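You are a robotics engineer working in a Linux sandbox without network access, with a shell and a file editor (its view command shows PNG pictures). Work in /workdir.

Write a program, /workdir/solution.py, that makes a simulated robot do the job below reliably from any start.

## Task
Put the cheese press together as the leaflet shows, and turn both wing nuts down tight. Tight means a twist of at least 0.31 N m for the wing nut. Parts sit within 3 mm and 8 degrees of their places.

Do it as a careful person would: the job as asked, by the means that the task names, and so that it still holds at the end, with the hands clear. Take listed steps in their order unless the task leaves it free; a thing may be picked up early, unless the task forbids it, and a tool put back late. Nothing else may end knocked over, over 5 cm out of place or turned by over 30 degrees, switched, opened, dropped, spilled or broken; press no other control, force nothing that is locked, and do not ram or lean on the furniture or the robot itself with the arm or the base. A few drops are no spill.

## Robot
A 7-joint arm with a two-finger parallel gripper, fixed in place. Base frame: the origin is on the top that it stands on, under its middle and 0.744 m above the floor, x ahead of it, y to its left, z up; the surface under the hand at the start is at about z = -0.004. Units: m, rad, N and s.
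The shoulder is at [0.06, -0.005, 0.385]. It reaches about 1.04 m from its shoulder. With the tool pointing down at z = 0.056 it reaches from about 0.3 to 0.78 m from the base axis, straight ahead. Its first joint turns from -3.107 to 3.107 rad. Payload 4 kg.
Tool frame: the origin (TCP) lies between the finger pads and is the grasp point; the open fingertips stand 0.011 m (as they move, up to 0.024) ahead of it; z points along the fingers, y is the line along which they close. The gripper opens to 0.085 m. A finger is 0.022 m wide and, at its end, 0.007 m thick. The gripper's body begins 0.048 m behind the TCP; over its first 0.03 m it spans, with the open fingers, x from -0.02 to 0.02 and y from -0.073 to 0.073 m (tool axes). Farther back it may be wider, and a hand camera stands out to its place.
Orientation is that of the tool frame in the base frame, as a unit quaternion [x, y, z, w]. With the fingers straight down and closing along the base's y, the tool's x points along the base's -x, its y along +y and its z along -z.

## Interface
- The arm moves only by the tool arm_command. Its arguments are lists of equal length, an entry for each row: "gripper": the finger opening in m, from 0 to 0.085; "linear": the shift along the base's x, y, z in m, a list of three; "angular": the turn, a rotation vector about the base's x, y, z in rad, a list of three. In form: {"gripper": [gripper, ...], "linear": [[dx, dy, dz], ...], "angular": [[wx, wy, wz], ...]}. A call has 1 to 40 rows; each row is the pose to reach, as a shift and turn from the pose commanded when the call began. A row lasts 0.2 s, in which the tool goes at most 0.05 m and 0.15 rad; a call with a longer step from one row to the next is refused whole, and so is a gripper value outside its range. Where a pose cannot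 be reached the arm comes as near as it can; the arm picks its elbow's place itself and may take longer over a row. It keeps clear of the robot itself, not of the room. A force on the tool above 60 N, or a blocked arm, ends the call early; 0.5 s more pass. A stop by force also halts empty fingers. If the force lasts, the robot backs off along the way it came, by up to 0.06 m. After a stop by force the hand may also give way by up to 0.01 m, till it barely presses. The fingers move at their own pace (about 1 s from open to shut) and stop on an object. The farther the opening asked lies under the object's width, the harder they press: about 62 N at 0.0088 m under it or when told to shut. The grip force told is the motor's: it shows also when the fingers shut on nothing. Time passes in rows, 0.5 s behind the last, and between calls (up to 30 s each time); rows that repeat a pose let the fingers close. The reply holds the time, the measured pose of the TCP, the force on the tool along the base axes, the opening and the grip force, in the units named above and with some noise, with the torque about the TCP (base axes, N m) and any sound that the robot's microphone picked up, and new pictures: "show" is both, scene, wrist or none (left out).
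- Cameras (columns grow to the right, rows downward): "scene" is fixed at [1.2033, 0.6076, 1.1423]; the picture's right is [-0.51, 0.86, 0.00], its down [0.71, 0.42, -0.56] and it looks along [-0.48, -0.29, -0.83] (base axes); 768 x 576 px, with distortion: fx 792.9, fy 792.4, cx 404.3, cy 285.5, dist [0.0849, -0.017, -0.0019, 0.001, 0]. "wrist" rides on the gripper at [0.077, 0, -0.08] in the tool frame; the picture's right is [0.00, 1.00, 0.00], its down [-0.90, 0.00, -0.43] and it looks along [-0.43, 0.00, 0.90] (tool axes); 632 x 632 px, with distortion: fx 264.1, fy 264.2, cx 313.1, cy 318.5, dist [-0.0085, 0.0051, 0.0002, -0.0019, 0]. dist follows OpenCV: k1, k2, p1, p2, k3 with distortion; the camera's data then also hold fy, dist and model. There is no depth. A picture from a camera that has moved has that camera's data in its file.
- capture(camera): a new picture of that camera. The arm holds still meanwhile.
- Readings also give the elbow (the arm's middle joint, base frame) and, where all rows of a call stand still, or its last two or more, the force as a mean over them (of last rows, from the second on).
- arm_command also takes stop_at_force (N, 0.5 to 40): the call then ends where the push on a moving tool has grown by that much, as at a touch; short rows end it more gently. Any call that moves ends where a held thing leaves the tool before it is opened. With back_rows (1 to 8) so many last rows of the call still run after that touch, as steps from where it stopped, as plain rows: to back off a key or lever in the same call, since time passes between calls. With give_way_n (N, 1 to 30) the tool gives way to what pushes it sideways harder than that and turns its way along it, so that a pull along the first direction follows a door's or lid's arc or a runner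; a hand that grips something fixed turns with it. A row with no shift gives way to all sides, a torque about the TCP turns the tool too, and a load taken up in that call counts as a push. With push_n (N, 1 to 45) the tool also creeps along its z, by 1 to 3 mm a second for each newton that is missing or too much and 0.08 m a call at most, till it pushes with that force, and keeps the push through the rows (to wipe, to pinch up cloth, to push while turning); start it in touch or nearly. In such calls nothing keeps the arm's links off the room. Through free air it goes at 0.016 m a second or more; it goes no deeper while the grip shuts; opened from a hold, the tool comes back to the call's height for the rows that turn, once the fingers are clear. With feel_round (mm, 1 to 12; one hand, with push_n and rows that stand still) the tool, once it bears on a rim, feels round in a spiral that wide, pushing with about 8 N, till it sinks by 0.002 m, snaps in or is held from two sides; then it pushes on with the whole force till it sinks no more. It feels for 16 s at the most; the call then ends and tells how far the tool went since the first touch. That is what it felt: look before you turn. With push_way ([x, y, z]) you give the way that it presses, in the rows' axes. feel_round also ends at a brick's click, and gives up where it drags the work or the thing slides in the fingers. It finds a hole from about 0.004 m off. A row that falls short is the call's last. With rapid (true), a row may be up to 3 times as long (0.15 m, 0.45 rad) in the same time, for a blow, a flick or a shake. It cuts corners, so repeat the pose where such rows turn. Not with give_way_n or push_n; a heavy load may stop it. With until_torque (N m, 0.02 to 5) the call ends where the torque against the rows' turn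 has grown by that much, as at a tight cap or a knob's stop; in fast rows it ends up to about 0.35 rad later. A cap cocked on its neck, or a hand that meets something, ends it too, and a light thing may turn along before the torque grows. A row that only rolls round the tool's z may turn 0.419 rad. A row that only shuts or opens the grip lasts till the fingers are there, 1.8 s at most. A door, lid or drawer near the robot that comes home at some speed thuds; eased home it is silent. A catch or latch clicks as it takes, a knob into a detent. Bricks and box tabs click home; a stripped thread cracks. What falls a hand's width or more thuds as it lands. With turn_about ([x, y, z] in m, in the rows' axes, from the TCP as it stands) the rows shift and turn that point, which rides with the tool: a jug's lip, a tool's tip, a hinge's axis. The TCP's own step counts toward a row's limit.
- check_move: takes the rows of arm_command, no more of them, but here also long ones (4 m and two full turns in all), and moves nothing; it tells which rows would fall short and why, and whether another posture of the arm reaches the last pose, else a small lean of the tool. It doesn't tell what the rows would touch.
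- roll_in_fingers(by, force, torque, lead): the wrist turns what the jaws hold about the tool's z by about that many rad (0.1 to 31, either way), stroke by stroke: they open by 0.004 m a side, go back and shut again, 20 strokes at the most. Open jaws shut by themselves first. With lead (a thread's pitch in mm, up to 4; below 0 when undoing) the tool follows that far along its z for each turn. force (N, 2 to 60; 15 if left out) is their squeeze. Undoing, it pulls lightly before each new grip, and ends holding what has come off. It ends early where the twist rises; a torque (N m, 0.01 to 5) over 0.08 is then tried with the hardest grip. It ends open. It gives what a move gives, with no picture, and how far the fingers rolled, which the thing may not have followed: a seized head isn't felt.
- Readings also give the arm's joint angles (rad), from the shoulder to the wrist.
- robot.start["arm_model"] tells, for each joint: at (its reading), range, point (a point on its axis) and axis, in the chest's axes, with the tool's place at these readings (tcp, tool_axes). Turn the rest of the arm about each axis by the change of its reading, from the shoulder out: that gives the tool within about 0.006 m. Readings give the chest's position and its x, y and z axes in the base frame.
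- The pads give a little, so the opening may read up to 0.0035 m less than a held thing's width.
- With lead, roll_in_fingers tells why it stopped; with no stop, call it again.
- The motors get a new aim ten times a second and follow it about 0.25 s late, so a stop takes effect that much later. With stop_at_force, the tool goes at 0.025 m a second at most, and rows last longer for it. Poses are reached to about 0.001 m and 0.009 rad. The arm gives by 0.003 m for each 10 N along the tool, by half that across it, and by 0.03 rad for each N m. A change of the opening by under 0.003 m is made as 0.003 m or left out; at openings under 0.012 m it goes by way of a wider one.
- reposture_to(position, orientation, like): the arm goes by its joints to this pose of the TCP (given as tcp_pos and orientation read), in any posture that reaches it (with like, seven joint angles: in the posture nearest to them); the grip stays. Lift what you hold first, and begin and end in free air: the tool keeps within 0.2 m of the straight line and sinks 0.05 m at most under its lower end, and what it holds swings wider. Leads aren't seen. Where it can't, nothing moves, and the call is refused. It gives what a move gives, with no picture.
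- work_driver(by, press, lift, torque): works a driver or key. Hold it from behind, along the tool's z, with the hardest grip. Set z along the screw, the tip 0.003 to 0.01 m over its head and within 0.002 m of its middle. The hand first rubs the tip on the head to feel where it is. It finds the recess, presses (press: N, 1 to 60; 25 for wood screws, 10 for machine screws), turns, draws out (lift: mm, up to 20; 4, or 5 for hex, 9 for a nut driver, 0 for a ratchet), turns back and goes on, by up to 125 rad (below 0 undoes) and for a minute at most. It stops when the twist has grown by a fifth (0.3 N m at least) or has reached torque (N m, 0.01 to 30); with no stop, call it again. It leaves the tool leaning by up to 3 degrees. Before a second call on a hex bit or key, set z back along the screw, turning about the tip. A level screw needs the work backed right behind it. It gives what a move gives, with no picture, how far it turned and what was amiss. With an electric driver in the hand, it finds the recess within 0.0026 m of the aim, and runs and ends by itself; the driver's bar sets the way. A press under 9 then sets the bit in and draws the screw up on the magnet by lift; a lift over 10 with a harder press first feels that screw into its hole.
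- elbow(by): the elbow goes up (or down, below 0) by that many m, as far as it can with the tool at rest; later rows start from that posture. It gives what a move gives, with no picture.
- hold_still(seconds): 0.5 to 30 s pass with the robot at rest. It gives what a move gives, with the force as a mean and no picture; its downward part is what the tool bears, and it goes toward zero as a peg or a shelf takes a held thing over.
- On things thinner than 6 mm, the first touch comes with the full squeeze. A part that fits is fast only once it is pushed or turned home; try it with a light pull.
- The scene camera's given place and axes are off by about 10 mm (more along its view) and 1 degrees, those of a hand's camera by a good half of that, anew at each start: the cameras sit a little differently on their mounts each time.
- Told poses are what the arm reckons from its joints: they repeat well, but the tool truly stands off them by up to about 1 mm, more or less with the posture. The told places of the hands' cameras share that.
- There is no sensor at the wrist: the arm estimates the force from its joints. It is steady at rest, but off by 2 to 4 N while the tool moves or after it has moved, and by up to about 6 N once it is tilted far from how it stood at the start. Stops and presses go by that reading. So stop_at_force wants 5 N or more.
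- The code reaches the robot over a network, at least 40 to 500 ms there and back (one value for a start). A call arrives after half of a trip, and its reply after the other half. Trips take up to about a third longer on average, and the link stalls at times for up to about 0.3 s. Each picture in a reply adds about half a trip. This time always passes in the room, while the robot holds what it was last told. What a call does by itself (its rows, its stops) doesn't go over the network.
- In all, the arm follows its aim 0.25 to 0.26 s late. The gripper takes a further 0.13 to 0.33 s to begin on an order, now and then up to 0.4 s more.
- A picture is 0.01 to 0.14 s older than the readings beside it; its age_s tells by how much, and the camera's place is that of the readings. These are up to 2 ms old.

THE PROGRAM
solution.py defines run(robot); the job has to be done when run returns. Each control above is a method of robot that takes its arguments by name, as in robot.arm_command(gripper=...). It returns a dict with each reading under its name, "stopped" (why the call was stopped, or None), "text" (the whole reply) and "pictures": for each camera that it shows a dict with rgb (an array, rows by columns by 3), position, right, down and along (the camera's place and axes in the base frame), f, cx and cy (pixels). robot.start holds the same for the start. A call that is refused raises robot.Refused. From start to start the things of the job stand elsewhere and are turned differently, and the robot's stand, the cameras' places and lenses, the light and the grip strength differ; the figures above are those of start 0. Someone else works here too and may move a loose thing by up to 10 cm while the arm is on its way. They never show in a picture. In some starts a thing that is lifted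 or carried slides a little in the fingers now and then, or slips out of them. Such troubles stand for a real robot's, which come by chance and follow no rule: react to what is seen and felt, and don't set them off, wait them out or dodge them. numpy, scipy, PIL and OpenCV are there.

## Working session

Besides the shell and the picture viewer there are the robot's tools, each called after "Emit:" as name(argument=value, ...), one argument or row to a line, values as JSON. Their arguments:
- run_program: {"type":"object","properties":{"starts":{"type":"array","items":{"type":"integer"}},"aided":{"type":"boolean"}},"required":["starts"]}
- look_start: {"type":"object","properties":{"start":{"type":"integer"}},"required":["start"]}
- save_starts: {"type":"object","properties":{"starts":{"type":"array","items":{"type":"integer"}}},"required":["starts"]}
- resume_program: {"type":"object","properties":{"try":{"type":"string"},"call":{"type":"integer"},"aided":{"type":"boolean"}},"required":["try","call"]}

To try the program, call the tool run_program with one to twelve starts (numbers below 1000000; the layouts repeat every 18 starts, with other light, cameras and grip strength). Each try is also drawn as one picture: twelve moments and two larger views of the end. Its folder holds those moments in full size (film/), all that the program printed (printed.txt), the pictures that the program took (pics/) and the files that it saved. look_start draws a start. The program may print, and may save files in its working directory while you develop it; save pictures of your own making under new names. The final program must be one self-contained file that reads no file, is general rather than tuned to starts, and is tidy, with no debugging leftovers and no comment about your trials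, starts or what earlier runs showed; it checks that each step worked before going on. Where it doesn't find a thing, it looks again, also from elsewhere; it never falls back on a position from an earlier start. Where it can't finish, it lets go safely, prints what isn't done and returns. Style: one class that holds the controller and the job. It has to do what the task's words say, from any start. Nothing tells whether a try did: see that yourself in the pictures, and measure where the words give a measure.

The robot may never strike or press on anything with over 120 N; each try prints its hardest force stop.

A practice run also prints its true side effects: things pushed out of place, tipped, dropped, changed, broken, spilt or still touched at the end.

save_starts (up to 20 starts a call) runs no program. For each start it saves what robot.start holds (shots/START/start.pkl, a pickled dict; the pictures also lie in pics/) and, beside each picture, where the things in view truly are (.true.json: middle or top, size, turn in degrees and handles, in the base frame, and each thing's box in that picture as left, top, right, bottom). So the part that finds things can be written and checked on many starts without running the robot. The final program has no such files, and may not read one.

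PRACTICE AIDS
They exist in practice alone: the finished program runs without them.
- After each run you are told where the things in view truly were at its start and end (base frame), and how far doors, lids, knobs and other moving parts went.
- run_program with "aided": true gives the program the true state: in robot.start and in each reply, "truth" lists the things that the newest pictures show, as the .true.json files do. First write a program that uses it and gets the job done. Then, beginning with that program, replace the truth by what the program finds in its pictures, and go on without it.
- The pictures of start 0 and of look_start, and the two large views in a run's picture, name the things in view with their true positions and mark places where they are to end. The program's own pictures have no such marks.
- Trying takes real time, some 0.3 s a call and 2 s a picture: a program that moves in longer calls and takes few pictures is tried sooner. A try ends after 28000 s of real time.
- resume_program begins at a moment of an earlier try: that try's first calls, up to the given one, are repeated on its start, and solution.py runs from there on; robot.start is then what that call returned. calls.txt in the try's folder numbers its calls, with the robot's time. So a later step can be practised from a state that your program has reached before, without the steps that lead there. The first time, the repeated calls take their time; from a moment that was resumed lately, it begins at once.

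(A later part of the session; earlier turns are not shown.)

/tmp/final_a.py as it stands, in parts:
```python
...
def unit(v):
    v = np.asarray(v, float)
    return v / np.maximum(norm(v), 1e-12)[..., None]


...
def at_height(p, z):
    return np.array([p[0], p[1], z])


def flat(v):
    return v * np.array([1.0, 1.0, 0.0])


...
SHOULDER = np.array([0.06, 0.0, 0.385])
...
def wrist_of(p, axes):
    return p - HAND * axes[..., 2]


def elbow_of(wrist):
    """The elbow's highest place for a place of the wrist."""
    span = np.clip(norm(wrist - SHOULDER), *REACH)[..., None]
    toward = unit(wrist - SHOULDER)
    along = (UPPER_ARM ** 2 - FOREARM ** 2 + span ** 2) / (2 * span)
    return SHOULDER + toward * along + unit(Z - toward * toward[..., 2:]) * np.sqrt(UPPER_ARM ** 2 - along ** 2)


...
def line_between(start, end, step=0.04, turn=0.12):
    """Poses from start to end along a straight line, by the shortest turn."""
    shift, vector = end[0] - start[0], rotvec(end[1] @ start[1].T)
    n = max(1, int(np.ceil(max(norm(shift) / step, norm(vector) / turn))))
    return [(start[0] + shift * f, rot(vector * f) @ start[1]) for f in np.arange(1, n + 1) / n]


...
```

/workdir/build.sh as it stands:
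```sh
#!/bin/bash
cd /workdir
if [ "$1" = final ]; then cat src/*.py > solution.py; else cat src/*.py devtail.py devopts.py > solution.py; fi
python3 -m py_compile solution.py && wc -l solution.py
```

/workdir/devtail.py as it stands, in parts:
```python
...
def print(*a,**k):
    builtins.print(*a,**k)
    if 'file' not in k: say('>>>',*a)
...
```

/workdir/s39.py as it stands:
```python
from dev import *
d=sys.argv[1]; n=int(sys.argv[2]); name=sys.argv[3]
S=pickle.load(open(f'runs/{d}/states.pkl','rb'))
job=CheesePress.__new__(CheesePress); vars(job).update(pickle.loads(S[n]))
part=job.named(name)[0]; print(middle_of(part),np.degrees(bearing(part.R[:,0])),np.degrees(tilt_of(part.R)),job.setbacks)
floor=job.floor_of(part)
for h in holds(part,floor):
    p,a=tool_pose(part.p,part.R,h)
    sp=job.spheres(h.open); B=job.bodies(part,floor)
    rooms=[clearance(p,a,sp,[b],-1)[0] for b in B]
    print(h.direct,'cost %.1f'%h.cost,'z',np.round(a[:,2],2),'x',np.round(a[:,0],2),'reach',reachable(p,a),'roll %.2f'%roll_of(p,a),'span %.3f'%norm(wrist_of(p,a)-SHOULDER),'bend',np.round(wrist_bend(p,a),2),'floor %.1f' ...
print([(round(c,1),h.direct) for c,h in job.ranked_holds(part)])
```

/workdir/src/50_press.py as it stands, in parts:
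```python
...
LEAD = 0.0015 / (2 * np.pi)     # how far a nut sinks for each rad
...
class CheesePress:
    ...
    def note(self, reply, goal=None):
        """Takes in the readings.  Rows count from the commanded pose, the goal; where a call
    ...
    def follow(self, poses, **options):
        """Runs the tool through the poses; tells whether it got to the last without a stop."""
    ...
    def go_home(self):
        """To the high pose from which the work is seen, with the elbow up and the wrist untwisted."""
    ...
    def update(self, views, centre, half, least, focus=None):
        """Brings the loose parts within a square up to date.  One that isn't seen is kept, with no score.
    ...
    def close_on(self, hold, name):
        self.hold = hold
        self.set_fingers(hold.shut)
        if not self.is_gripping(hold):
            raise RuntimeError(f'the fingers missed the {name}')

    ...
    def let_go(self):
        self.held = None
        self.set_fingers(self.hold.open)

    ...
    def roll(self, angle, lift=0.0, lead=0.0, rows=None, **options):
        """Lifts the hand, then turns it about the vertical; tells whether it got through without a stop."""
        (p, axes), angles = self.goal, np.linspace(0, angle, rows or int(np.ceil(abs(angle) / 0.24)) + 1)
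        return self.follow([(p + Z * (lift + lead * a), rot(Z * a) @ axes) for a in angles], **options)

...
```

```bash
cd /workdir && python3 s39.py 057_start131 371 spring; python3 s39.py 057_start128 509 nut; python3 -c "
import cv2,numpy as np
a=[cv2.imread('runs/057_start128/v%04d.png'%n) for n in (374,377,394)]
cv2.imwrite('v/m1.png',np.hstack([cv2.resize(x[180:520,146:486],None,fx=1.6,fy=1.6) for x in a]))"
```

```text
[ 0.6436 -0.0588  0.0056] 22.666426950747685 89.99999999999999 1
False cost 2.5 z [ 0.  0. -1.] x [-0.39  0.92 -0.  ] reach True roll 2.08 span 0.592 bend [0.75 0.67 0.  ] floor 41.3 room 45.3 17 strain 0.2
False cost 3.0 z [-0.1   0.24 -0.97] x [-0.37  0.89  0.26] reach True roll 2.19 span 0.638 bend [0.51 0.83 0.21] floor 40.7 room 51.1 17 strain 0.3
False cost 3.0 z [ 0.1  -0.24 -0.97] x [-0.37  0.89 -0.26] reach True roll 1.94 span 0.557 bend [ 0.85  0.48 -0.24] floor 40.7 room 43.0 17 strain 0.2
False cost 3.5 z [-0.19  0.46 -0.87] x [-0.33  0.8   0.5 ] reach True roll 2.28 span 0.689 bend [0.18 0.91 0.38] floor 36.6 room 47.4 19 strain 0.5
False cost 3.5 z [ 0.19 -0.46 -0.87] x [-0.33  0.8  -0.5 ] reach True roll 1.81 span 0.539 bend [ 0.82  0.31 -0.49] floor 36.6 room 38.9 3 strain 0.3
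True cost 0.0 z [-0.3   0.71 -0.64] x [-0.25  0.59  0.77] reach False roll 2.37 span 0.759 bend [-0.26  0.81  0.53] floor 26.6 room 21.2 19 strain 2.1
False cost 4.2 z [ 0.3  -0.71 -0.64] x [-0.25  0.59 -0.77] reach True roll 1.64 span 0.543 bend [ 0.62  0.18 -0.76] floor -5.4 room 23.8 3 strain 0.4
True cost 0.0 z [-0.33  0.78 -0.53] x [-0.2   0.49  0.85] reach False roll 2.40 span 0.786 bend [-0.35  0.74  0.58] floor 21.3 room 9.9 19 strain 2.8
False cost 4.5 z [ 0.33 -0.78 -0.53] x [-0.2   0.49 -0.85] reach True roll 1.59 span 0.554 bend [ 0.51  0.16 -0.85] floor -24.4 room 24.1 3 strain 0.5
True cost 0.0 z [-0.35  0.84 -0.42] x [-0.16  0.39  0.91] reach False roll 2.41 span 0.808 bend [-0.42  0.68  0.6 ] floor 16.2 room -0.1 19 strain 3.5
False cost 4.8 z [ 0.35 -0.84 -0.42] x [-0.16  0.39 -0.91] reach True roll 1.56 span 0.568 bend [ 0.4   0.14 -0.91] floor -41.1 room 24.1 3 strain 0.7
False cost 2.5 z [ 0.  0. -1.] x [ 0.39 -0.92  0.  ] reach True roll -1.07 span 0.592 bend [0.75 0.67 0.  ] floor 41.3 room 45.3 17 strain 0.1
False cost 3.0 z [ 0.1  -0.24 -0.97] x [ 0.37 -0.89  0.26] reach True roll -1.20 span 0.557 bend [ 0.85  0.48 -0.24] floor 40.7 room 43.0 17 strain 0.1
False cost 3.0 z [-0.1   0.24 -0.97] x [ 0.37 -0.89 -0.26] reach True roll -0.95 span 0.638 bend [0.51 0.83 0.21] floor 40.7 room 48.4 19 strain 0.1
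False cost 3.5 z [ 0.19 -0.46 -0.87] x [ 0.33 -0.8   0.5 ] reach True roll -1.34 span 0.539 bend [ 0.82  0.31 -0.49] floor 36.6 room 41.0 17 strain 0.2
False cost 3.5 z [-0.19  0.46 -0.87] x [ 0.33 -0.8  -0.5 ] reach True roll -0.86 span 0.689 bend [0.18 0.91 0.38] floor 36.6 room 28.7 19 strain 0.1
False cost 4.2 z [ 0.3  -0.71 -0.64] x [ 0.25 -0.59  0.77] reach True roll -1.50 span 0.543 bend [ 0.62  0.18 -0.76] floor 26.6 room 26.9 12 strain 0.4
True cost 0.0 z [-0.3   0.71 -0.64] x [ 0.25 -0.59 -0.77] reach False roll -0.77 span 0.759 bend [-0.26  0.81  0.53] floor -5.4 room -11.8 14 strain 1.3
False cost 4.5 z [ 0.33 -0.78 -0.53] x [ 0.2  -0.49  0.85] reach True roll -1.55 span 0.554 bend [ 0.51  0.16 -0.85] floor 21.3 room 27.4 12 strain 0.5
True cost 0.0 z [-0.33  0.78 -0.53] x [ 0.2  -0.49 -0.85] reach False roll -0.75 span 0.786 bend [-0.35  0.74  0.58] floor -24.4 room -19.4 14 strain 1.8
False cost 4.8 z [ 0.35 -0.84 -0.42] x [ 0.16 -0.39  0.91] reach True roll -1.58 span 0.568 bend [ 0.4   0.14 -0.91] floor 16.2 room 24.1 3 strain 0.7
True cost 0.0 z [-0.35  0.84 -0.42] x [ 0.16 -0.39 -0.91] reach False roll -0.73 span 0.808 bend [-0.42  0.68  0.6 ] floor -41.1 room -12.6 14 strain 2.2
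False cost 4.0 z [-0.  0. -1.] x [0.92 0.39 0.  ] reach True roll 0.50 span 0.589 bend [0.75 0.66 0.  ] floor 42.7 room 41.6 19 strain 0.0
False cost 4.5 z [ 0.24  0.1  -0.97] x [0.89 0.37 0.26] reach True roll 0.57 span 0.518 bend [0.95 0.27 0.14] floor 41.9 room 44.7 19 strain 0.0
False cost 4.5 z [-0.24 -0.1  -0.97] x [ 0.89  0.37 -0.26] reach True roll 0.44 span 0.665 bend [ 0.36  0.93 -0.11] floor 41.9 room 42.5 19 strain 0.0
False cost 5.0 z [ 0.46  0.19 -0.87] x [0.8  0.33 0.5 ] reach True roll 0.67 span 0.461 bend [ 0.94 -0.14  0.31] floor 37.8 room 47.2 19 strain 2.1
False cost 5.0 z [-0.46 -0.19 -0.87] x [ 0.8   0.33 -0.5 ] reach False roll 0.39 span 0.738 bend [-0.17  0.97 -0.19] floor 37.8 room 17.4 17 strain 0.8
False cost 4.0 z [-0.  0. -1.] x [-0.92 -0.39 -0.  ] reach True roll -2.65 span 0.589 bend [0.75 0.66 0.  ] floor 42.7 room 41.6 19 strain 0.3
False cost 4.5 z [-0.24 -0.1  -0.97] x [-0.89 -0.37  0.26] reach False roll -2.71 span 0.665 bend [ 0.36  0.93 -0.11] floor 41.9 room 42.5 19 strain 0.4
False cost 4.5 z [ 0.24  0.1  -0.97] x [-0.89 -0.37 -0.26] reach True roll -2.57 span 0.518 bend [0.95 0.27 0.14] floor 41.9 room 44.7 19 strain 0.4
False cost 5.0 z [-0.46 -0.19 -0.87] x [-0.8  -0.33  0.5 ] reach False roll -2.75 span 0.738 bend [-0.17  0.97 -0.19] floor 37.8 room 42.9 19 strain 1.5
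False cost 5.0 z [ 0.46  0.19 -0.87] x [-0.8  -0.33 -0.5 ] reach True roll -2.48 span 0.461 bend [ 0.94 -0.14  0.31] floor 37.8 room 27.8 3 strain 2.6
[(np.float64(2.8), np.False_), (np.float64(2.9), np.False_), (np.float64(3.3), np.False_), (np.float64(3.3), np.False_), (np.float64(3.5), np.False_), (np.float64(3.5), np.False_), (np.float64(3.9), np.False_), (np.float64(3.9), np.False_), (np.float64(4.1), np.False_), (np.float64(4.2), False), (np.float64(4.4), np.False_), (np.float64(4.6), False), (np.float64(4.7), False), (np.float64(4.7), False), (np.float64(4.9), np.False_), (np.float64(5.1), False), (np.float64(5.4), np.False_), (np.float64(6.0), np.False_), (np.float64(7.3), False), (np.float64(7.9), False)]Traceback (most recent call last):
  File "/workdir/s39.py", line 5, in <module>
    part=job.named(name)[0]; print(middle_of(part),np.degrees(bearing(part.R[:,0])),np.degrees(tilt_of(part.R)),job.setbacks)
         ~~~~~~~~~~~~~~~^^^
IndexError: list index out of range
```

View /workdir/v/m1.png

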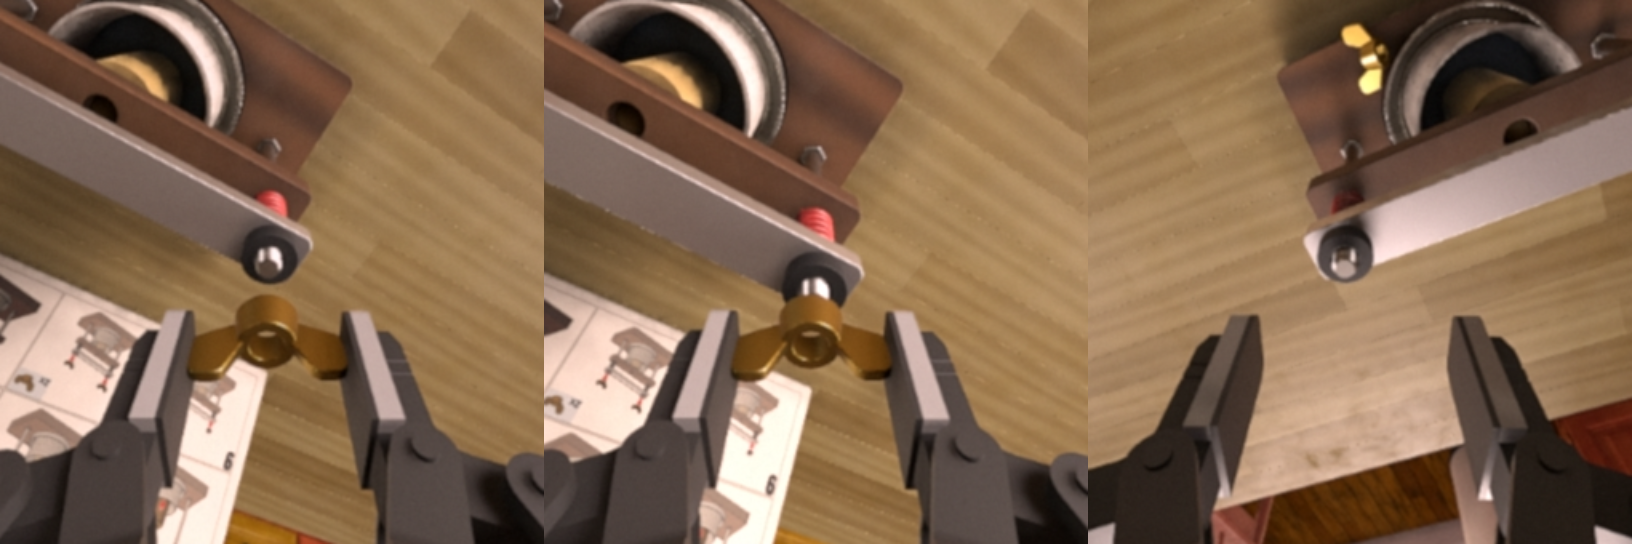

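```bash
cd /workdir && cat > s40.py <<'E'
import glob,re,numpy as np
pat=re.compile(r'^(\d+) arm_command (\d+) (\{.*?\}) t \S+ \[(.*?)\] F \[(.*?)\] T \[(.*?)\] w (\S+) (\S+)')
out=[]
for f in sorted(glob.glob('runs/0[3-5]*/dev_calls.txt')):
    if int(f[5:8])<36: continue
    L=[]
    for l in open(f):
        m=pat.match(l)
        if m: L.append((int(m[1]),int(m[2]),m[3],eval(m[4])[2]*1000,eval(m[5])[2],float(m[7]),float(m[8]),'stopped' in l))
    for i in range(1,len(L)-3):
        a,b,c,d=L[i:i+4]
        if 'stop_at_force' in a[2] and a[1]>=15 and 0.04<a[5]<0.048 and a[6]>20 and b[2]=='{}' and b[1]>8 and c[1]==1 and a[3]>195:
            out.append((c[3]-b[3],'%s %d: first %.1f sank %.1f rose %.1f  F %.1f %.1f %.1f next %d'%(f[5:17],a[0],L[i-1][3]-a[3],a[3]-b[3],c[3]-b[3],a[4],b[4],c[4],d[1])))
out.sort()
print(len(out),np.unique(np.round([o[0] for o in out],1),return_counts=True))
for o in out[:8]+out[-22:]: print(o[1])
E
python3 s40.py; python3 s39.py 057_start128 532 nut | cut -c1-190; grep -n "spring" src/[1-4]*.py | cut -c1-170
```

```text
47 (array([-0.1,  0. ,  0.1,  0.2,  0.3,  0.4,  0.6,  0.7,  0.8,  0.9,  1.3]), array([ 1, 23,  8,  1,  2,  3,  4,  2,  1,  1,  1]))
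038_start105 433: first 8.7 sank 0.8 rose -0.1  F 3.0 4.8 -4.6 next 1
038_start100 405: first 9.2 sank 0.9 rose 0.0  F 0.1 4.0 -3.7 next 1
038_start100 433: first 9.4 sank 0.8 rose 0.0  F 0.3 4.2 -5.0 next 1
038_start101 447: first 9.0 sank 1.0 rose 0.0  F 1.3 2.9 -4.5 next 1
038_start102 422: first 9.6 sank 0.9 rose 0.0  F -0.2 2.8 -6.9 next 1
038_start102 499: first 9.6 sank 1.0 rose 0.0  F -0.9 1.3 -4.9 next 1
038_start106 379: first 9.5 sank 0.8 rose 0.0  F 1.1 3.5 -4.1 next 1
038_start106 452: first 8.8 sank 0.9 rose 0.0  F 0.1 -1.1 -5.9 next 1
057_start124 354: first 9.9 sank 1.0 rose 0.1  F 1.7 5.5 -1.3 next 1
057_start128 496: first 8.6 sank 1.4 rose 0.1  F -0.6 -0.9 -8.4 next 1
043_start112 526: first 9.9 sank 0.9 rose 0.1  F 2.4 3.2 -3.1 next 1
038_start105 354: first 8.5 sank 1.2 rose 0.1  F 2.8 4.0 -1.8 next 1
057_start125 390: first 9.7 sank 1.0 rose 0.1  F 0.9 1.8 -4.3 next 1
057_start127 436: first 7.7 sank 1.5 rose 0.1  F 1.1 3.4 -6.0 next 1
057_start129 471: first 9.5 sank 0.7 rose 0.1  F 2.1 2.7 -5.3 next 1
057_start126 413: first 9.9 sank 1.1 rose 0.2  F -0.6 1.5 -6.1 next 1
057_start127 353: first 9.3 sank 0.8 rose 0.3  F 0.3 1.3 -4.8 next 1
043_start109 450: first 4.8 sank 2.3 rose 0.3  F 0.7 0.4 -5.1 next 1
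043_start110 400: first 9.4 sank 0.7 rose 0.4  F 1.1 3.4 -4.8 next 1
043_start108 454: first 8.7 sank 1.7 rose 0.4  F 3.2 1.6 -5.7 next 1
057_start124 431: first 8.4 sank 1.6 rose 0.4  F 2.9 5.2 -3.7 next 1
038_start101 415: first 4.1 sank 0.8 rose 0.6  F 0.3 5.6 -1.2 next 1
038_start104 412: first 7.8 sank 0.2 rose 0.6  F 2.5 4.6 0.8 next 1
048_start110 107: first 9.0 sank 1.0 rose 0.6  F 1.0 3.3 -3.9 next 1
057_start129 498: first 4.8 sank 0.1 rose 0.6  F 1.6 6.4 0.0 next 1
043_start110 372: first 9.4 sank 1.0 rose 0.7  F 1.8 3.7 -1.9 next 1
043_start113 358: first 9.1 sank 0.1 rose 0.7  F -1.1 5.1 -1.6 next 1
057_start128 388: first 8.0 sank 0.1 rose 0.8  F 2.3 4.9 -0.6 next 1
057_start128 379: first 9.6 sank 0.9 rose 0.9  F -0.7 -0.8 -2.5 next 18
048_start110 100: first 10.0 sank 0.7 rose 1.3  F 1.3 3.3 -2.7 next 18
[0.4406 0.1272 0.0374] 141.39608662212208 119.00000000000003 1
False cost 2.5 z [ 0.  0. -1.] x [-0.62 -0.78 -0.  ] reach True roll -2.57 span 0.406 bend [0.96 0.28 0.  ] floor 42.2 room -23.7 11 strain 0.3
False cost 3.0 z [-0.16 -0.2  -0.97] x [-0.6  -0.75  0.26] reach True roll -2.67 span 0.477 bend [ 0.77  0.63 -0.12] floor 41.5 room -24.0 11 strain 0.4
False cost 3.0 z [ 0.16  0.2  -0.97] x [-0.6  -0.75 -0.26] reach True roll -2.44 span 0.341 bend [ 0.98 -0.12  0.17] floor 41.5 room -23.4 11 strain 1.6
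False cost 3.5 z [-0.31 -0.39 -0.87] x [-0.54 -0.68  0.5 ] reach False roll -2.73 span 0.549 bend [ 0.47  0.86 -0.2 ] floor 37.4 room -23.5 11 strain 0.7
False cost 3.5 z [ 0.31  0.39 -0.87] x [-0.54 -0.68 -0.5 ] reach True roll -2.27 span 0.292 bend [ 0.79 -0.47  0.38] floor 37.4 room -22.7 11 strain 5.5
True cost 1.5 z [-0.48 -0.6  -0.64] x [-0.4  -0.5   0.77] reach False roll -2.79 span 0.641 bend [-0.03  0.96 -0.27] floor 27.2 room -5.4 4 strain 1.3
False cost 4.2 z [ 0.48  0.6  -0.64] x [-0.4  -0.5  -0.77] reach True roll -1.99 span 0.273 bend [ 0.4  -0.59  0.7 ] floor -6.8 room -27.4 9 strain 10.6
True cost 1.1 z [-0.53 -0.66 -0.53] x [-0.33 -0.41  0.85] reach False roll -2.80 span 0.674 bend [-0.24  0.93 -0.28] floor 21.8 room -1.3 4 strain 1.6
False cost 4.5 z [ 0.53  0.66 -0.53] x [-0.33 -0.41 -0.85] reach True roll -1.88 span 0.285 bend [ 0.28 -0.52  0.81] floor -25.5 room -33.0 6 strain 10.7
True cost 0.7 z [-0.57 -0.71 -0.42] x [-0.26 -0.33  0.91] reach False roll -2.81 span 0.701 bend [-0.42  0.86 -0.29] floor 16.0 room 1.9 4 strain 2.0
False cost 4.8 z [ 0.57  0.71 -0.42] x [-0.26 -0.33 -0.91] reach True roll -1.79 span 0.303 bend [ 0.21 -0.42  0.88] floor -42.0 room -31.5 6 strain 10.0
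False cost 2.5 z [ 0.  0. -1.] x [0.62 0.78 0.  ] reach True roll 0.57 span 0.406 bend [0.96 0.28 0.  ] floor 42.2 room -23.7 11 strain 0.0
False cost 3.0 z [ 0.16  0.2  -0.97] x [0.6  0.75 0.26] reach True roll 0.70 span 0.341 bend [ 0.98 -0.12  0.17] floor 41.5 room -23.4 11 strain 1.3
False cost 3.0 z [-0.16 -0.2  -0.97] x [ 0.6   0.75 -0.26] reach True roll 0.48 span 0.477 bend [ 0.77  0.63 -0.12] floor 41.5 room -24.0 11 strain 0.0
False cost 3.5 z [ 0.31  0.39 -0.87] x [0.54 0.68 0.5 ] reach True roll 0.87 span 0.292 bend [ 0.79 -0.47  0.38] floor 37.4 room -22.7 11 strain 5.1
False cost 3.5 z [-0.31 -0.39 -0.87] x [ 0.54  0.68 -0.5 ] reach True roll 0.41 span 0.549 bend [ 0.47  0.86 -0.2 ] floor 37.4 room -23.5 11 strain 0.0
False cost 4.2 z [ 0.48  0.6  -0.64] x [0.4  0.5  0.77] reach True roll 1.16 span 0.273 bend [ 0.4  -0.59  0.7 ] floor 27.2 room -27.4 9 strain 10.2
True cost 1.5 z [-0.48 -0.6  -0.64] x [ 0.4   0.5  -0.77] reach True roll 0.36 span 0.641 bend [-0.03  0.96 -0.27] floor -6.8 room -5.4 4 strain 0.0
False cost 4.5 z [ 0.53  0.66 -0.53] x [0.33 0.41 0.85] reach True roll 1.27 span 0.285 bend [ 0.28 -0.52  0.81] floor 21.8 room -33.0 6 strain 10.3
True cost 1.1 z [-0.53 -0.66 -0.53] x [ 0.33  0.41 -0.85] reach False roll 0.34 span 0.674 bend [-0.24  0.93 -0.28] floor -25.5 room -1.3 4 strain 0.0
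False cost 4.8 z [ 0.57  0.71 -0.42] x [0.26 0.33 0.91] reach True roll 1.35 span 0.303 bend [ 0.21 -0.42  0.88] floor 16.0 room -31.5 6 strain 9.6
True cost 0.7 z [-0.57 -0.71 -0.42] x [ 0.26  0.33 -0.91] reach False roll 0.33 span 0.701 bend [-0.42  0.86 -0.29] floor -42.0 room 1.9 4 strain 0.1
[]
src/20_shapes.py:99:    'spring': kind([ring(8.7, 35.0, 'behind'), ring(8.7, 3.2, 'outside'), flank(8.6, 2, 8.6, 36, spacing=1.2)],
src/30_vision.py:167:    return 'red' if name == 'spring' else 'colour'
src/47_grips.py:22:    'spring': grip(17.4, 25, 16, squeeze=0.006),
src/47_grips.py:111:    return found + ([] if upright or part.name not in ('mould', 'spring', 'collar') else holds_by_the_ends(part, floor))
```

```bash
cd /workdir && cat src/45_find.py; sed -n 1,153p src/20_shapes.py | sed -n '60,153p'
```

```text
# ---------------------------------------------------------------------------------------------
# Finding the things on the table
# ---------------------------------------------------------------------------------------------

LIKELY = 0.3        # edge support at which a part is worth a closer look
PLAIN = 0.37        # at which it is taken as seen where it is expected
SURE = 0.42         # at which it is taken as seen anywhere
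CLEAR = {'collar': 0.52, 'nut': 0.44}     # at which a small one is taken as seen although none is missing


def likeliest(parts):
    return max(parts, key=lambda part: part.score)


def best_views(views, point, count=6):
    """The nearest views that show the point."""
    showing = [view for view in views if sample(view.free, project(view, point)[None, None])[0, 0]]
    return sorted(showing, key=lambda view: norm(view.p - point))[:count]


def refit(part, views):
    """The part, moved level onto its edges in the pictures.  Of several pictures, two must bear it out."""
    showing = best_views(views, middle_of(part))
    part = fit(part, showing, [SHIFT_X, SHIFT_Y] + [TURN_Z] * has_heading(part))
    if len(views) > 1:
        part.score = min(part.score, 0.1 + sorted([support(part, [view]) for view in showing] + [0, 0])[-2])
    return part


def round_about(radius, count):
    return [heading(2 * np.pi * i / count + count) * radius for i in range(count)]


def upright_nut(nut, views):
    """An upright nut near its known place, whichever way its wings point."""
    found = []
    for shift in [0] + round_about(0.0065, 6):
        rough = likeliest(fit(posed(nut, nut.p + shift, rot(Z * turn)), views, ON_TABLE, (10, 8, 6, 4, 3, 2, 1.5))
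                          for turn in np.arange(0, np.pi, 0.15))
        guesses = [posed(rough, rough.p + nudge, rot(Z * turn) @ rough.R)
                   for nudge in round_about(0.002, 6) for turn in (-0.12, 0.12)]
        found += [fit(guess, views, ON_TABLE + [SHIFT_Z]) for guess in guesses + [rough]]
        if likeliest(found).score > SURE:
            break
    return likeliest(found)


def find_stand(views, centre, half):
    """The stand, which also tells the table's height and the size of all parts."""
    chart = make_map(views, centre, half, 0.004)
    guesses = [guess for table, scale in itertools.product((-0.01, 0.005), (0.94, 0.98, 1.02, 1.06))
               for guess in candidates(chart, resting('stand', 0, table, scale), np.arange(0, np.pi, 0.035), 1)]
    freedom = [SHIFT_X, SHIFT_Y, SHIFT_Z, TURN_Z, GROW]
    return likeliest(fit(guess, views, freedom, (5, 4, 3, 3, 2, 2, 1.5, 1.5, 1.5)) for guess in guesses)


def is_taken(part, bodies):
    """Whether the part would stand in or right above one of the solids."""
    spec, middle = KINDS[part.name], middle_of(part)
    column = np.linspace(at_height(middle, part.p[2] + 0.001), middle - Z * 0.001, 3)
    return any(distance(body, column).min() < min(0.7 * spec.radius * MM, 0.012) for body in bodies)


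def sightings(model, chart, has_room):
    """Where parts may lie that rest like the model."""
    spec, found = KINDS[model.name], []
    step = chart.step / (0.5 * max(spec.length, spec.height, 2 * spec.radius) * MM)
    turns = np.arange(0, np.pi if is_upright(model) else 2 * np.pi, step) if has_heading(model) else [0]
    for sector in np.array_split(turns, min(len(turns), 6)):
        guesses = filter(has_room, candidates(chart, model, sector, 40))
        found += [refit(guess, chart.views) for guess in itertools.islice(guesses, 3 if len(turns) > 1 else 6)]
    return found


def count_places(parts):
    places = [middle_of(part) for part in parts]
    return sum(all(norm(place - other) > 0.015 for other in places[:i]) for i, place in enumerate(places))


def strays(name, chart, table, scale):
    """Where a large part of that name may lie askew, on top of other things."""
    spec, found = KINDS[name], []
    step = chart.step / (max(spec.length / 2, spec.radius) * MM)
    highest = min(view.p[2] for view in chart.views) - spec.height * MM - 0.1
    for z, tilt in itertools.product(np.arange(table + 0.006, min(highest, table + 0.19), 0.012),
                                     np.arange(0, 0.4, 3 * step)):
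        turns = np.arange(0, 2 * np.pi, step if spec.length else 0.5)
        for guess in candidates(chart, make_part(name, Z * z, rot(Y * tilt), scale), turns, 2):
            found.append(refit(guess, chart.views))
    found = sorted(found, key=lambda part: -part.score)[:12]
    for part in found:
        part.askew = True
    return [refit(fit(part, best_views(chart.views, middle_of(part)), np.eye(7)[:6], (6, 5, 4, 4, 3, 3, 2, 2, 1.5)),
                  chart.views) for part in found]
        corners = [np.array([side * x, 0, z]) + 1.7 * face for x, z in WING]
        for a, b in zip(corners, corners[1:]):
            rim = unit(np.cross(Y, b - a)) * side
            rows.append(segment(a, b, face, rim, 2.2))
    return np.vstack(rows)


def rods():
    return np.vstack([part for x in (-ROD_SPAN, ROD_SPAN) for part in (
        ring(ROD_RADIUS - 0.45, ROD_TOP, x=x),
        flank(ROD_RADIUS, ROD_TOP - 20, ROD_RADIUS, ROD_TOP - 1, x, 2.0),
        flank(ROD_RADIUS, 45, ROD_RADIUS, ROD_TOP - 20, x, 9.0))])


def holes(height):
    return [ring(5.4, height, x=x) for x in (-ROD_SPAN, ROD_SPAN)]


def kind(edges, radius, height, length=0.0, seat=0.0, entry=ROD_TOP, ledge=None, rests=(0, 90)):
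    """radius: half the width; length: for long parts; seat: its underside's height in the press;
    entry: the height from which it is guided there; ledge: the lowest at which it can be caught;
    rests: the tilts at which it may lie about."""
    return Record(edges=np.vstack(edges), radius=radius, height=height, length=length, seat=seat,
                  entry=entry, ledge=ledge or entry, rests=np.radians(rests))


KINDS = {
    'stand': kind([slab(*PLATE, 8, 8), ring(61.5, PLATE[2]), rods()], PLATE[1] / 2, PLATE[2], PLATE[0]),
    'pan': kind([ring(60.5, 19.0), ring(58.2, 19.0), ring(50.3, 8.8), ring(60.5, 0.5, 'outside')],
                60.5, 19.3, seat=29.5, entry=33.0, rests=(0,)),
    'mould': kind([ring(47.3, 68.4), ring(45.0, 68.4), ring(47.3, 1.0, 'outside'),
                   flank(47.3, 2, 47.3, 66, spacing=5)], 47.3, 68.4, seat=33.3, entry=38.3),
    'follower': kind([ring(43.6, 7.8), ring(43.6, 0.2, 'bottom'), ring(12.0, 50.3), ring(14.2, 47.3, 'outside'),
                      flank(14.2, 10, 14.2, 47)], 43.6, 50.3, seat=37.3, entry=101.7, rests=(0, 126.5)),
    'pusher': kind([ring(21.8, 75.3), ring(6.3, 84.5), ring(21.8, 1.0, 'outside'),
                    flank(21.8, 2, 21.8, 74, spacing=4)], 21.8, 84.5, seat=45.5, entry=87.6),
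    'pressure bar': kind([slab(218, 32.3, 17.3, 4, 6), ring(8.3, 17.4), *holes(17.4)],
                         16.15, 17.3, 218, seat=120.8, ledge=129),
    'top bar': kind([slab(210, 24.6, 9.4, 4, 6), *holes(9.4)], 12.3, 9.4, 210, seat=176.3),
    'spring': kind([ring(8.7, 35.0, 'behind'), ring(8.7, 3.2, 'outside'), flank(8.6, 2, 8.6, 36, spacing=1.2)],
                   8.8, 38.2, seat=138.1),
    'nut': kind([ring(8.0, 12.0), ring(4.8, 12.0, 'top'), flank(9.4, 0, 8.0, 12), wings(),
                 ring(9.4, 0.2, 'below'), ring(4.8, 0.2, 'bottom')],
                9.5, 22.7, 44, seat=194.2, rests=(0, 96.7, 119)),
    'collar': kind([ring(11.3, 8.3), ring(5.3, 8.3), ring(11.2, 0.3, 'below'), ring(5.3, 0.3, 'bottom')],
                   11.3, 8.5, seat=185.7),
}


def make_part(name, p, axes, scale):
    return Record(name=name, p=np.array(p, float), R=np.array(axes, float), scale=scale, score=0.0, askew=False)


def posed(part, p, axes=None):
    return make_part(part.name, p, part.R if axes is None else axes, part.scale)


def outline(part):
    """Points on the part's edges, from its origin in its own axes (m)."""
    edges = KINDS[part.name].edges
    return edges[edges[:, 12] == 0, :3] * part.scale * MM


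def points_of(part):
    return part.p + outline(part) @ part.R.T


def bottom_of(part):
    return part.p[2] if is_upright(part) else points_of(part)[:, 2].min()


def resting(name, tilt, floor, scale):
    """A part at x = y = 0 that rests on the floor, tilted about its x."""
    part = make_part(name, Z * floor, rot(X * tilt), scale)
    if tilt:
        part.p[2] -= (outline(part) @ part.R[2]).min()
    return part


def middle_of(part):
    return part.p + part.R[:, 2] * KINDS[part.name].height * part.scale * MM / 2


def is_upright(part):
    return tilt_of(part.R) < 0.5


def is_bar(part):
    return part.name.endswith('bar')


def has_heading(part):
    """Whether a turn about the vertical shows."""
    return KINDS[part.name].length > 0 or not is_upright(part)
```

```bash
cd /workdir && for x in "057_start129 490 540" "043_start113 352 368" "038_start104 405 422"; do set -- $x; echo "== $1"; awk -v a=$2 -v b=$3 '{n=substr($1,2)+0} n>=a && n<=b' runs/$1/log.txt | cut -c1-170; awk -v a=$2 -v b=$3 '$1>=a && $1<=a+15' runs/$1/dev_calls.txt | sed 's/ q \[.*\] yaw/ yaw/' | cut -c1-160; done; grep -n "gauged\|nut -1 at\|nut 1 at" runs/057_start1{25,26,27,29,30}/log.txt | grep -v free | cut -c10-100
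```

```text
== 057_start129
[491]   held w 45.2 (45.4) hold [ 0.   0.3 27.2] q [-0.04  1.23 -0.34  1.    0.39  0.97  1.26]
[493]   aim [299.3  76.4 220. ] stand [392.2  76.6] 0.18 deg sc 0.53 q [-0.53  0.21 -0.95  2.3   0.26  0.73  2.27]
[496]   aim [299.5  76.2 220. ] stand [392.4  76.5] 0.26 deg sc 0.53 q [-0.46  0.27 -0.89  2.34  0.35  0.65  2.18]
[504]   seated True sc 0.57 [-0.9  0.8  3.4] 
[504]   counted 1.99
[508]   straddle nut [298.5  77.3 207.5] yaw 18 tilt 0 sc 0.59 
[514]   gauged -1 2.42 centre z 208.51
[514]   counted 1.96
[519]   straddle nut [485.   77.  208.3] yaw 9 tilt 0 sc 0.60 
[525]   gauged 1 3.22 centre z 207.71
[536]   middle at z 195.5 [-0.18  0.17] -1.0
490 arm_command 2 {} t 1184.0 [0.7026, 0.0627, 0.0198] F [0.29, 0.2, 2.43] T [0.08, 0.04, 0.12] w 0.0452 77.6 yaw 1572  
491 arm_command 3 {} t 1185.1 [0.7018, 0.0629, 0.0395] F [0.3, 0.0, -0.6] T [0.16, 0.13, -0.21] w 0.0452 77.3 yaw 1572  
492 arm_command 21 {} t 1189.9 [0.2993, 0.0768, 0.2556] F [0.1, 0.1, 1.4] T [0.11, -0.02, 0.05] w 0.0452 78.1 yaw 2877  
494 arm_command 1 {} t 1191.6 [0.2994, 0.0766, 0.2558] F [0.1, 0.4, 1.6] T [0.08, -0.01, 0.06] w 0.0452 78.2 yaw 2885  
495 arm_command 5 {'stop_at_force': 10} t 1193.2 [0.2986, 0.0757, 0.2344] F [-0.2, 0.4, 0.9] T [0.11, 0.05, 0.01] w 0.0452 78.5 yaw 2885  
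497 arm_command 1 {} t 1194.8 [0.2997, 0.0761, 0.2341] F [-0.4, 0.1, 0.5] T [0.1, 0.0, -0.04] w 0.0452 78.4 yaw 2885  
498 arm_command 18 {'stop_at_force': 7} t 1197.2 [0.2994, 0.0761, 0.2293] F [-0.8, -0.3, 1.6] T [0.17, -0.07, -0.02] w 0.0452 78.4 yaw 2885 stopped in row 9: th
499 arm_command 19 {} t 1201.7 [0.2992, 0.0762, 0.2292] F [-2.8, 0.5, 6.4] T [0.48, 0.01, -0.01] w 0.0452 78.9 yaw -1257  
500 arm_command 1 {} t 1202.5 [0.2994, 0.0763, 0.2298] F [-1.6, 1.8, 0.0] T [0.36, -0.03, -0.04] w 0.0452 78.3 yaw -1257  
501 arm_command 1 {} t 1203.2 [0.2992, 0.0763, 0.229] F [-2.2, 1.7, 1.8] T [0.37, -0.05, -0.02] w 0.0452 78.4 yaw -1257  
502 arm_command 2 {} t 1205.0 [0.2993, 0.0757, 0.2288] F [-1.34, 0.6, 0.24] T [0.21, -0.18, -0.05] w 0.0558 0.1 yaw -1257  
503 arm_command 2 {} t 1206.0 [0.2998, 0.0757, 0.2592] F [-0.7, 0.2, -1.0] T [0.09, -0.06, -0.16] w 0.0558 0.1 yaw -1257  
505 arm_command 1 {} t 1210.6 [0.2999, 0.0758, 0.2588] F [-0.86, 0.25, -1.01] T [0.08, -0.08, -0.17] w 0.0558 0.1 yaw -1257  
== 043_start113
[353]   aim [327.9  34.8 211.7] stand [415.1  27.1] 174.95 deg sc 0.63 q [-0.61  0.28 -0.88  2.26  0.33  0.74  2.28]
[356]   aim [327.8  34.6 211.7] stand [415.1  26.9] 175.00 deg sc 0.61 q [-0.55  0.33 -0.82  2.3   0.41  0.65  2.2 ]
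[364]   seated True sc 0.60 [-1.1  1.4  3.3] 
[364] ===== ('nut', -1) t 895.6
352 arm_command 20 {} t 877.5 [0.3276, 0.035, 0.2479] F [0.93, 0.98, -0.19] T [0.05, 0.18, 0.02] w 0.0428 51.1 yaw 2786  
354 arm_command 1 {} t 879.4 [0.3279, 0.0351, 0.2478] F [1.7, 0.0, 0.1] T [0.08, 0.2, 0.0] w 0.0428 51.3 yaw 2786  
355 arm_command 5 {'stop_at_force': 10} t 881.1 [0.3282, 0.0351, 0.2259] F [1.2, 0.3, -1.3] T [0.19, 0.08, 0.17] w 0.0428 51.2 yaw 2784  
357 arm_command 1 {} t 883.1 [0.3282, 0.0351, 0.2261] F [1.2, 0.2, -1.3] T [0.19, 0.05, 0.18] w 0.0428 51.4 yaw 2786  
358 arm_command 18 {'stop_at_force': 7} t 886.4 [0.328, 0.0342, 0.217] F [1.6, -0.3, -1.1] T [0.09, 0.19, -0.04] w 0.0428 51.8 yaw 2786 stopped in row 13: the f
359 arm_command 19 {} t 891.0 [0.3271, 0.0367, 0.2169] F [-2.8, 2.8, 5.1] T [0.4, -0.06, 0.01] w 0.0428 51.6 yaw -1436  
360 arm_command 1 {} t 891.8 [0.327, 0.0357, 0.2176] F [-0.8, 3.9, -1.6] T [0.24, 0.03, -0.02] w 0.0428 51.3 yaw -1436  
361 arm_command 1 {} t 892.7 [0.3277, 0.0349, 0.2179] F [-1.4, 2.6, 2.7] T [0.11, 0.04, 0.0] w 0.0428 50.8 yaw -1439  
362 arm_command 2 {} t 894.5 [0.3277, 0.0349, 0.2178] F [-0.04, 0.22, -0.68] T [0.01, -0.01, 0.04] w 0.0531 0.0 yaw -1436  
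363 arm_command 2 {} t 895.6 [0.3283, 0.0344, 0.2512] F [0.6, 0.1, -0.4] T [0.17, 0.02, -0.06] w 0.0531 0.1 yaw -1439  
365 arm_command 19 {} t 903.5 [0.6944, -0.1356, 0.1252] F [0.6, -0.4, -0.3] T [-0.02, 0.07, -0.04] w 0.0851 0.1 yaw -1511  
367 arm_command 17 {} t 907.8 [0.6939, -0.135, 0.1254] F [1.15, 1.09, -1.55] T [-0.04, 0.15, -0.15] w 0.0851 0.1 yaw -210  
== 038_start104
[405]   held w 43.9 (44.0) hold [ 0.  -0.3 27.1] q [-0.15  1.07 -0.26  1.4   0.35  0.71  0.93]
[407]   aim [483.5  80.5 216. ] stand [393.9  77.8] 1.63 deg sc 0.62 q [-0.33  0.6  -0.78  1.78  0.5   0.98  2.  ]
[410]   aim [483.5  80.5 216. ] stand [393.9  77.8] 1.63 deg sc 0.63 q [-0.31  0.63 -0.75  1.81  0.54  0.92  1.97]
[418]   seated True sc 0.60 [0.4 0.9 3.2] 
[418] ===== ('nut', -1) t 878.9
405 arm_command 3 {} t 858.2 [0.6227, -0.004, 0.0408] F [1.7, -1.0, -1.5] T [0.13, 0.32, -0.01] w 0.0439 77.5 yaw 1179  
406 arm_command 21 {} t 863.0 [0.484, 0.0803, 0.2522] F [1.82, -1.38, -0.58] T [0.17, 0.26, -0.06] w 0.0439 77.4 yaw 2651  
408 arm_command 1 {} t 864.7 [0.4841, 0.0803, 0.2521] F [2.1, -1.4, -1.0] T [0.19, 0.27, -0.06] w 0.0439 77.3 yaw 2651  
409 arm_command 5 {'stop_at_force': 10} t 866.2 [0.483, 0.081, 0.2294] F [2.0, -1.8, 0.2] T [0.25, 0.35, 0.03] w 0.0439 77.6 yaw 2651  
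411 arm_command 1 {} t 867.9 [0.4832, 0.081, 0.2296] F [2.0, -1.8, 0.2] T [0.24, 0.35, 0.03] w 0.0439 77.9 yaw 2651  
412 arm_command 17 {'stop_at_force': 7} t 870.8 [0.4832, 0.0811, 0.2218] F [1.4, -1.5, 2.5] T [0.19, 0.11, -0.07] w 0.0439 77.3 yaw 2651 stopped in row 12: the 
413 arm_command 18 {} t 875.1 [0.4843, 0.0797, 0.2216] F [2.7, -2.4, 4.6] T [0.21, 0.09, 0.0] w 0.0439 78.0 yaw -1387  
414 arm_command 1 {} t 875.8 [0.4844, 0.0796, 0.2222] F [2.5, -3.0, 0.8] T [0.22, 0.06, 0.02] w 0.0439 77.9 yaw -1381  
415 arm_command 1 {} t 876.6 [0.4843, 0.0798, 0.2216] F [2.7, -3.4, 1.6] T [0.21, 0.16, -0.05] w 0.0439 77.8 yaw -1381  
416 arm_command 2 {} t 877.9 [0.4832, 0.0811, 0.2215] F [1.91, -1.63, 1.13] T [0.15, 0.24, -0.06] w 0.0541 0.0 yaw -1381  
417 arm_command 2 {} t 878.9 [0.4834, 0.0803, 0.2553] F [0.6, -0.1, -0.8] T [-0.02, 0.08, -0.06] w 0.0541 0.0 yaw -1381  
419 arm_command 14 {} t 885.5 [0.6978, 0.0721, 0.1257] F [1.6, 0.1, 0.9] T [0.13, 0.35, -0.04] w 0.0851 0.0 yaw -1190  
start125/log.txt:117:[436]   gauged -1 4.39 centre z 207.71
start125/log.txt:120:[447]   gauged 1 4.59 centre z 207.51
start125/log.txt:142:[629]   nut -1 at 3.36 twist 0.84
start125/log.txt:148:[675]   nut 1 at 3.62 twist 0.52
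start125/log.txt:152:[705]   nut -1 at 3.38 twist 0.45
start125/log.txt:156:[741]   nut 1 at 3.64 twist 0.55
start126/log.txt:115:[429]   gauged -1 5.46 centre z 202.58
start126/log.txt:122:[457]   gauged 1 5.66 centre z 202.38
start126/log.txt:160:[753]   nut 1 at 4.70 twist 0.65
start126/log.txt:166:[800]   nut -1 at 4.78 twist 0.66
start126/log.txt:170:[833]   nut -1 at 4.81 twist 0.72
start126/log.txt:174:[865]   nut 1 at 4.72 twist 0.49
start127/log.txt:120:[454]   gauged -1 2.82 centre z 214.14
start127/log.txt:123:[466]   gauged 1 3.42 centre z 213.54
start127/log.txt:156:[725]   nut -1 at 3.54 twist 0.44
start127/log.txt:162:[766]   nut 1 at 3.78 twist 0.71
start127/log.txt:166:[799]   nut -1 at 3.57 twist 0.64
start127/log.txt:170:[832]   nut 1 at 3.81 twist 0.72
start129/log.txt:136:[514]   gauged -1 2.42 centre z 208.51
start129/log.txt:139:[525]   gauged 1 3.22 centre z 207.71
start129/log.txt:156:[692]   nut 1 at 2.65 twist 0.62
start129/log.txt:162:[746]   nut -1 at 3.35 twist 0.59
start129/log.txt:166:[790]   nut -1 at 3.35 twist 0.68
start129/log.txt:170:[828]   nut 1 at 2.66 twist 0.60
start130/log.txt:158:[622]   gauged -1 2.77 centre z 210.10
start130/log.txt:161:[633]   gauged 1 2.47 centre z 210.40
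start130/log.txt:176:[800]   nut -1 at 1.88 twist 0.56
start130/log.txt:182:[850]   nut 1 at 2.36 twist 0.71
start130/log.txt:186:[883]   nut -1 at 1.89 twist 0.62
start130/log.txt:190:[929]   nut 1 at 2.36 twist 0.70
```

```bash
cd /workdir && grep -n "^WING" -A2 src/20_shapes.py; grep -h "would meet\|out of reach" runs/0[3-5]*/log.txt | sed 's/^\[[0-9]*\]//' | cut -c1-160 | sort | uniq -c | sort -rn | head; grep -l "would meet" runs/*/log.txt; python3 - <<'E'
import pickle
for d,a,b in (('057_start124',505,530),('057_start129',490,505)):
    print([k for k in pickle.load(open(f'runs/{d}/states.pkl','rb')) if a<k<b])
E
cat > devopts.py <<'E'
def tr(job,tag,name='wing nut'):
    T=job.robot.capture(camera='wrist')['truth']
    st=[o for o in T if 'stand' in o['name']]
    print(tag,[(o['centre'],o['foot_top_z'],o['yaw'],o['tilt']) for o in T if o['name']==name]+[(o['centre'],o['yaw']) for o in st])
def load(job,d,n):
    vars(job).update(pickle.loads(pickle.load(open('/workdir/runs/%s/states.pkl'%d,'rb'))[n])); job.note(job.robot.start)
def chk(job,tag,lin,ang=(0,0,0),n=5):
    f=np.arange(1,n+1)[:,None]/n
    r=job.robot._r.check_move(gripper=[job.opening]*n,linear=(f*lin).tolist(),angular=(f*ang).tolist())
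    print(tag,str(r.get('text',r))[:330].replace('\n',' '))
def e124(job):
    load(job,'057_start124',514)
    def checks():
        print('q',job.joints,'elbow',job.elbow,'top',elbow_of(wrist_of(job.p,job.R)))
        chk(job,'up',[0,0,0.05])
    checks()
    chk(job,'out',0.03*unit(flat(job.p-SHOULDER)))
    chk(job,'down',[0,0,-0.01])
    chk(job,'roll+',[0,0,0],[0,0,0.7]); chk(job,'roll-',[0,0,0],[0,0,-0.7])
    chk(job,'up roll+',[0,0,0.05],[0,0,0.7])
    r=job.robot.elbow(by=0.05); print(r['text'][:300]); job.note(r); checks()
    print(job.follow(line_between(job.goal,(job.p+Z*0.04,job.R),0.01)),job.p); checks()
    job.go_home(); checks()
def pull(job):
    z=job.p[2]; out=[]
    for up in (0.002,0.003,0.004):
        job.follow([(at_height(job.goal[0],z+up),job.goal[1])]*2); out.append(round(1000*(z+up-job.p[2]),1))
        if out[-1]>1.4: break
    job.follow([(at_height(job.goal[0],z),job.goal[1])]*2)
    print('z %.1f lags'%(z*1000),out); return out[-1]>1.4
def e129(job):
    load(job,'057_start129',496); tr(job,'touch')
    job.roll(0,lift=-0.0012,rows=2)
    for i in range(7):
        job.roll(-0.7,lead=LEAD); print(i,job.p,job.joints[6]); tr(job,'turned')
    fast=pull(job); tr(job,'pulled')
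    if not fast:
        job.roll(0,lift=-0.004,rows=2); job.roll(1.0); job.roll(-1.0); tr(job,'hard'); fast=pull(job)
    if not fast:
        job.let_go(); tr(job,'free'); job.roll(np.pi); job.close_on(job.hold,'nut'); job.roll(0,lift=-0.0012,rows=2)
        for i in range(4):
            job.roll(-0.7,lead=LEAD); tr(job,'again')
            if pull(job): break
def main(job):
    (e124 if job.robot.start['tcp_pos'][1]>0.15 else e129)(job)
E
./build.sh
```

```text
14:WING = [(9.3, 2.8), (20.7, 8.8), (22.0, 17.0), (20.6, 21.8), (14.0, 22.7), (12.3, 21.0), (8.2, 12.0)]
15-
16-
      9     ! {'out of reach, approached as far as the arm can': "row 1 (row 1: the arm would meet the robot's body; short by 0.005 m and 0.0 rad)"}
      1     ! {'out of reach, approached as far as the arm can': 'row 4 (row 4: joint 6 at its end (1 is at the shoulder); short by 0.028 m and 0.0 rad)'}
      1     ! {'out of reach, approached as far as the arm can': 'row 4 (row 4: joint 6 at its end (1 is at the shoulder); short by 0.011 m and 0.017 rad)'}
      1     ! {'out of reach, approached as far as the arm can': "row 2 (row 2: the arm would meet the robot's body; short by 0.006 m and 0.0 rad)"}
      1     ! {'out of reach, approached as far as the arm can': "row 1 (row 1: the arm would meet the robot's body; short by 0.019 m and 0.0 rad)"}
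runs/057_start124/log.txt
[514, 527, 529]
[493, 496, 504]
2001 solution.py
```

Emit:
resume_program(
  try="057_start124",
  call=527,
  aided=true,
)

```text
start 124: the program ran to its end; ended at 1308 s after 13 calls; force stops 0; side effects: none; picture: runs/058_start124/film.png
truly, at the start (base frame, m): cheese press stand middle [0.305, 0.261, 0.09], turned -137.0 degrees; whey pan middle [0.42, 0.431, 0.001], turned -137.0 degrees; cheese mould middle [0.507, 0.338, 0.025], turned 47.0 degrees; follower disc middle [0.589, 0.425, 0.016], turned -137.0 degrees; pusher block middle [0.471, 0.536, 0.033], turned -135.0 degrees; pressure bar middle [0.743, 0.408, 0.0], turned -58.0 degrees; top bar middle [0.604, 0.304, -0.004], turned -139.0 degrees; coil spring middle [0.542, 0.496, 0.01], turned 170.0 degrees; thrust collar middle [0.522, 0.575, -0.005], turned 79.0 degrees; coil spring middle [0.645, 0.395, 0.01], turned -47.0 degrees; thrust collar middle [0.42, 0.431, -0.001], turned 133.0 degrees; wing nut middle [0.609, 0.361, 0.002], turned 43.0 degrees; wing nut middle [0.617, 0.518, -0.002], turned 25.0 degrees
truly, at the end (base frame, m): cheese press stand middle [0.308, 0.264, 0.09], turned -137.0 degrees; whey pan middle [0.308, 0.263, 0.029], turned -155.0 degrees; cheese mould middle [0.308, 0.264, 0.057], turned 74.0 degrees; follower disc middle [0.308, 0.264, 0.052], turned -34.0 degrees; pusher block middle [0.308, 0.264, 0.077], turned -107.0 degrees; pressure bar middle [0.308, 0.264, 0.117], turned 43.0 degrees; top bar middle [0.308, 0.264, 0.167], turned -138.0 degrees; coil spring middle [0.373, 0.324, 0.144], turned 167.0 degrees; thrust collar middle [0.243, 0.204, 0.176], turned 16.0 degrees; coil spring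 middle [0.243, 0.205, 0.144], turned -62.0 degrees; thrust collar middle [0.373, 0.324, 0.176], turned 141.0 degrees; wing nut middle [0.372, 0.324, 0.194], turned -111.0 degrees; wing nut middle [0.243, 0.204, 0.193], turned 141.0 degrees; cheese press leaflet middle [0.52, 0.042, 0.115], turned -137.0 degrees
q [1.578, 0.365, 0.946, 2.37, -0.525, 0.618, -0.761] elbow [0.067, 0.155, 0.776] top [0.1366 0.085  0.7902]
up would fall short: row 1, 2, 3, 4, 5 (row 1: the arm would meet the robot's body; short by 0.01 m and 0.0 rad; another posture of the arm reaches the last pose)
out every row is in reach
down every row is in reach
roll+ every row is in reach
roll- every row is in reach
up roll+ would fall short: row 1, 2, 3, 4, 5 (row 1: the arm would meet the robot's body; short by 0.007 m and 0.105 rad; another posture of the arm reaches the last pose)
time: 1302.3
tcp_pos: [0.2401, 0.2008, 0.2085]
orientation: [0.964, -0.266, -0.001, 0.0]
contact_force: [1.3, 0.0, 0.1]
torque: [-0.16, 0.1, 0.07]
width: 0.0538
grip_force: 0.1
joint angles: [1.578, 0.365, 0.946, 2.37, -0.525, 0.618, -0.761]
elbow: [0.067, 0.155, 0.776]
out of reach, approached as f
q [1.578, 0.365, 0.946, 2.37, -0.525, 0.618, -0.761] elbow [0.067, 0.155, 0.776] top [0.1365 0.0849 0.7902]
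up would fall short: row 1, 2, 3, 4, 5 (row 1: the arm would meet the robot's body; short by 0.01 m and 0.0 rad; another posture of the arm reaches the last pose)
False [0.2404 0.2009 0.2094]
q [1.581, 0.361, 0.951, 2.37, -0.52, 0.621, -0.766] elbow [0.0661, 0.154, 0.777] top [0.1358 0.0839 0.7905]
up would fall short: row 1, 2, 3, 4, 5 (row 1: the arm would meet the robot's body; short by 0.01 m and 0.0 rad; another posture of the arm reaches the last pose)
q [0.209, 0.468, 0.002, 1.496, 0.0, 1.176, 0.002] elbow [0.2471, 0.034, 0.76] top [0.2457 0.0396 0.7607]
up every row is in reach
```

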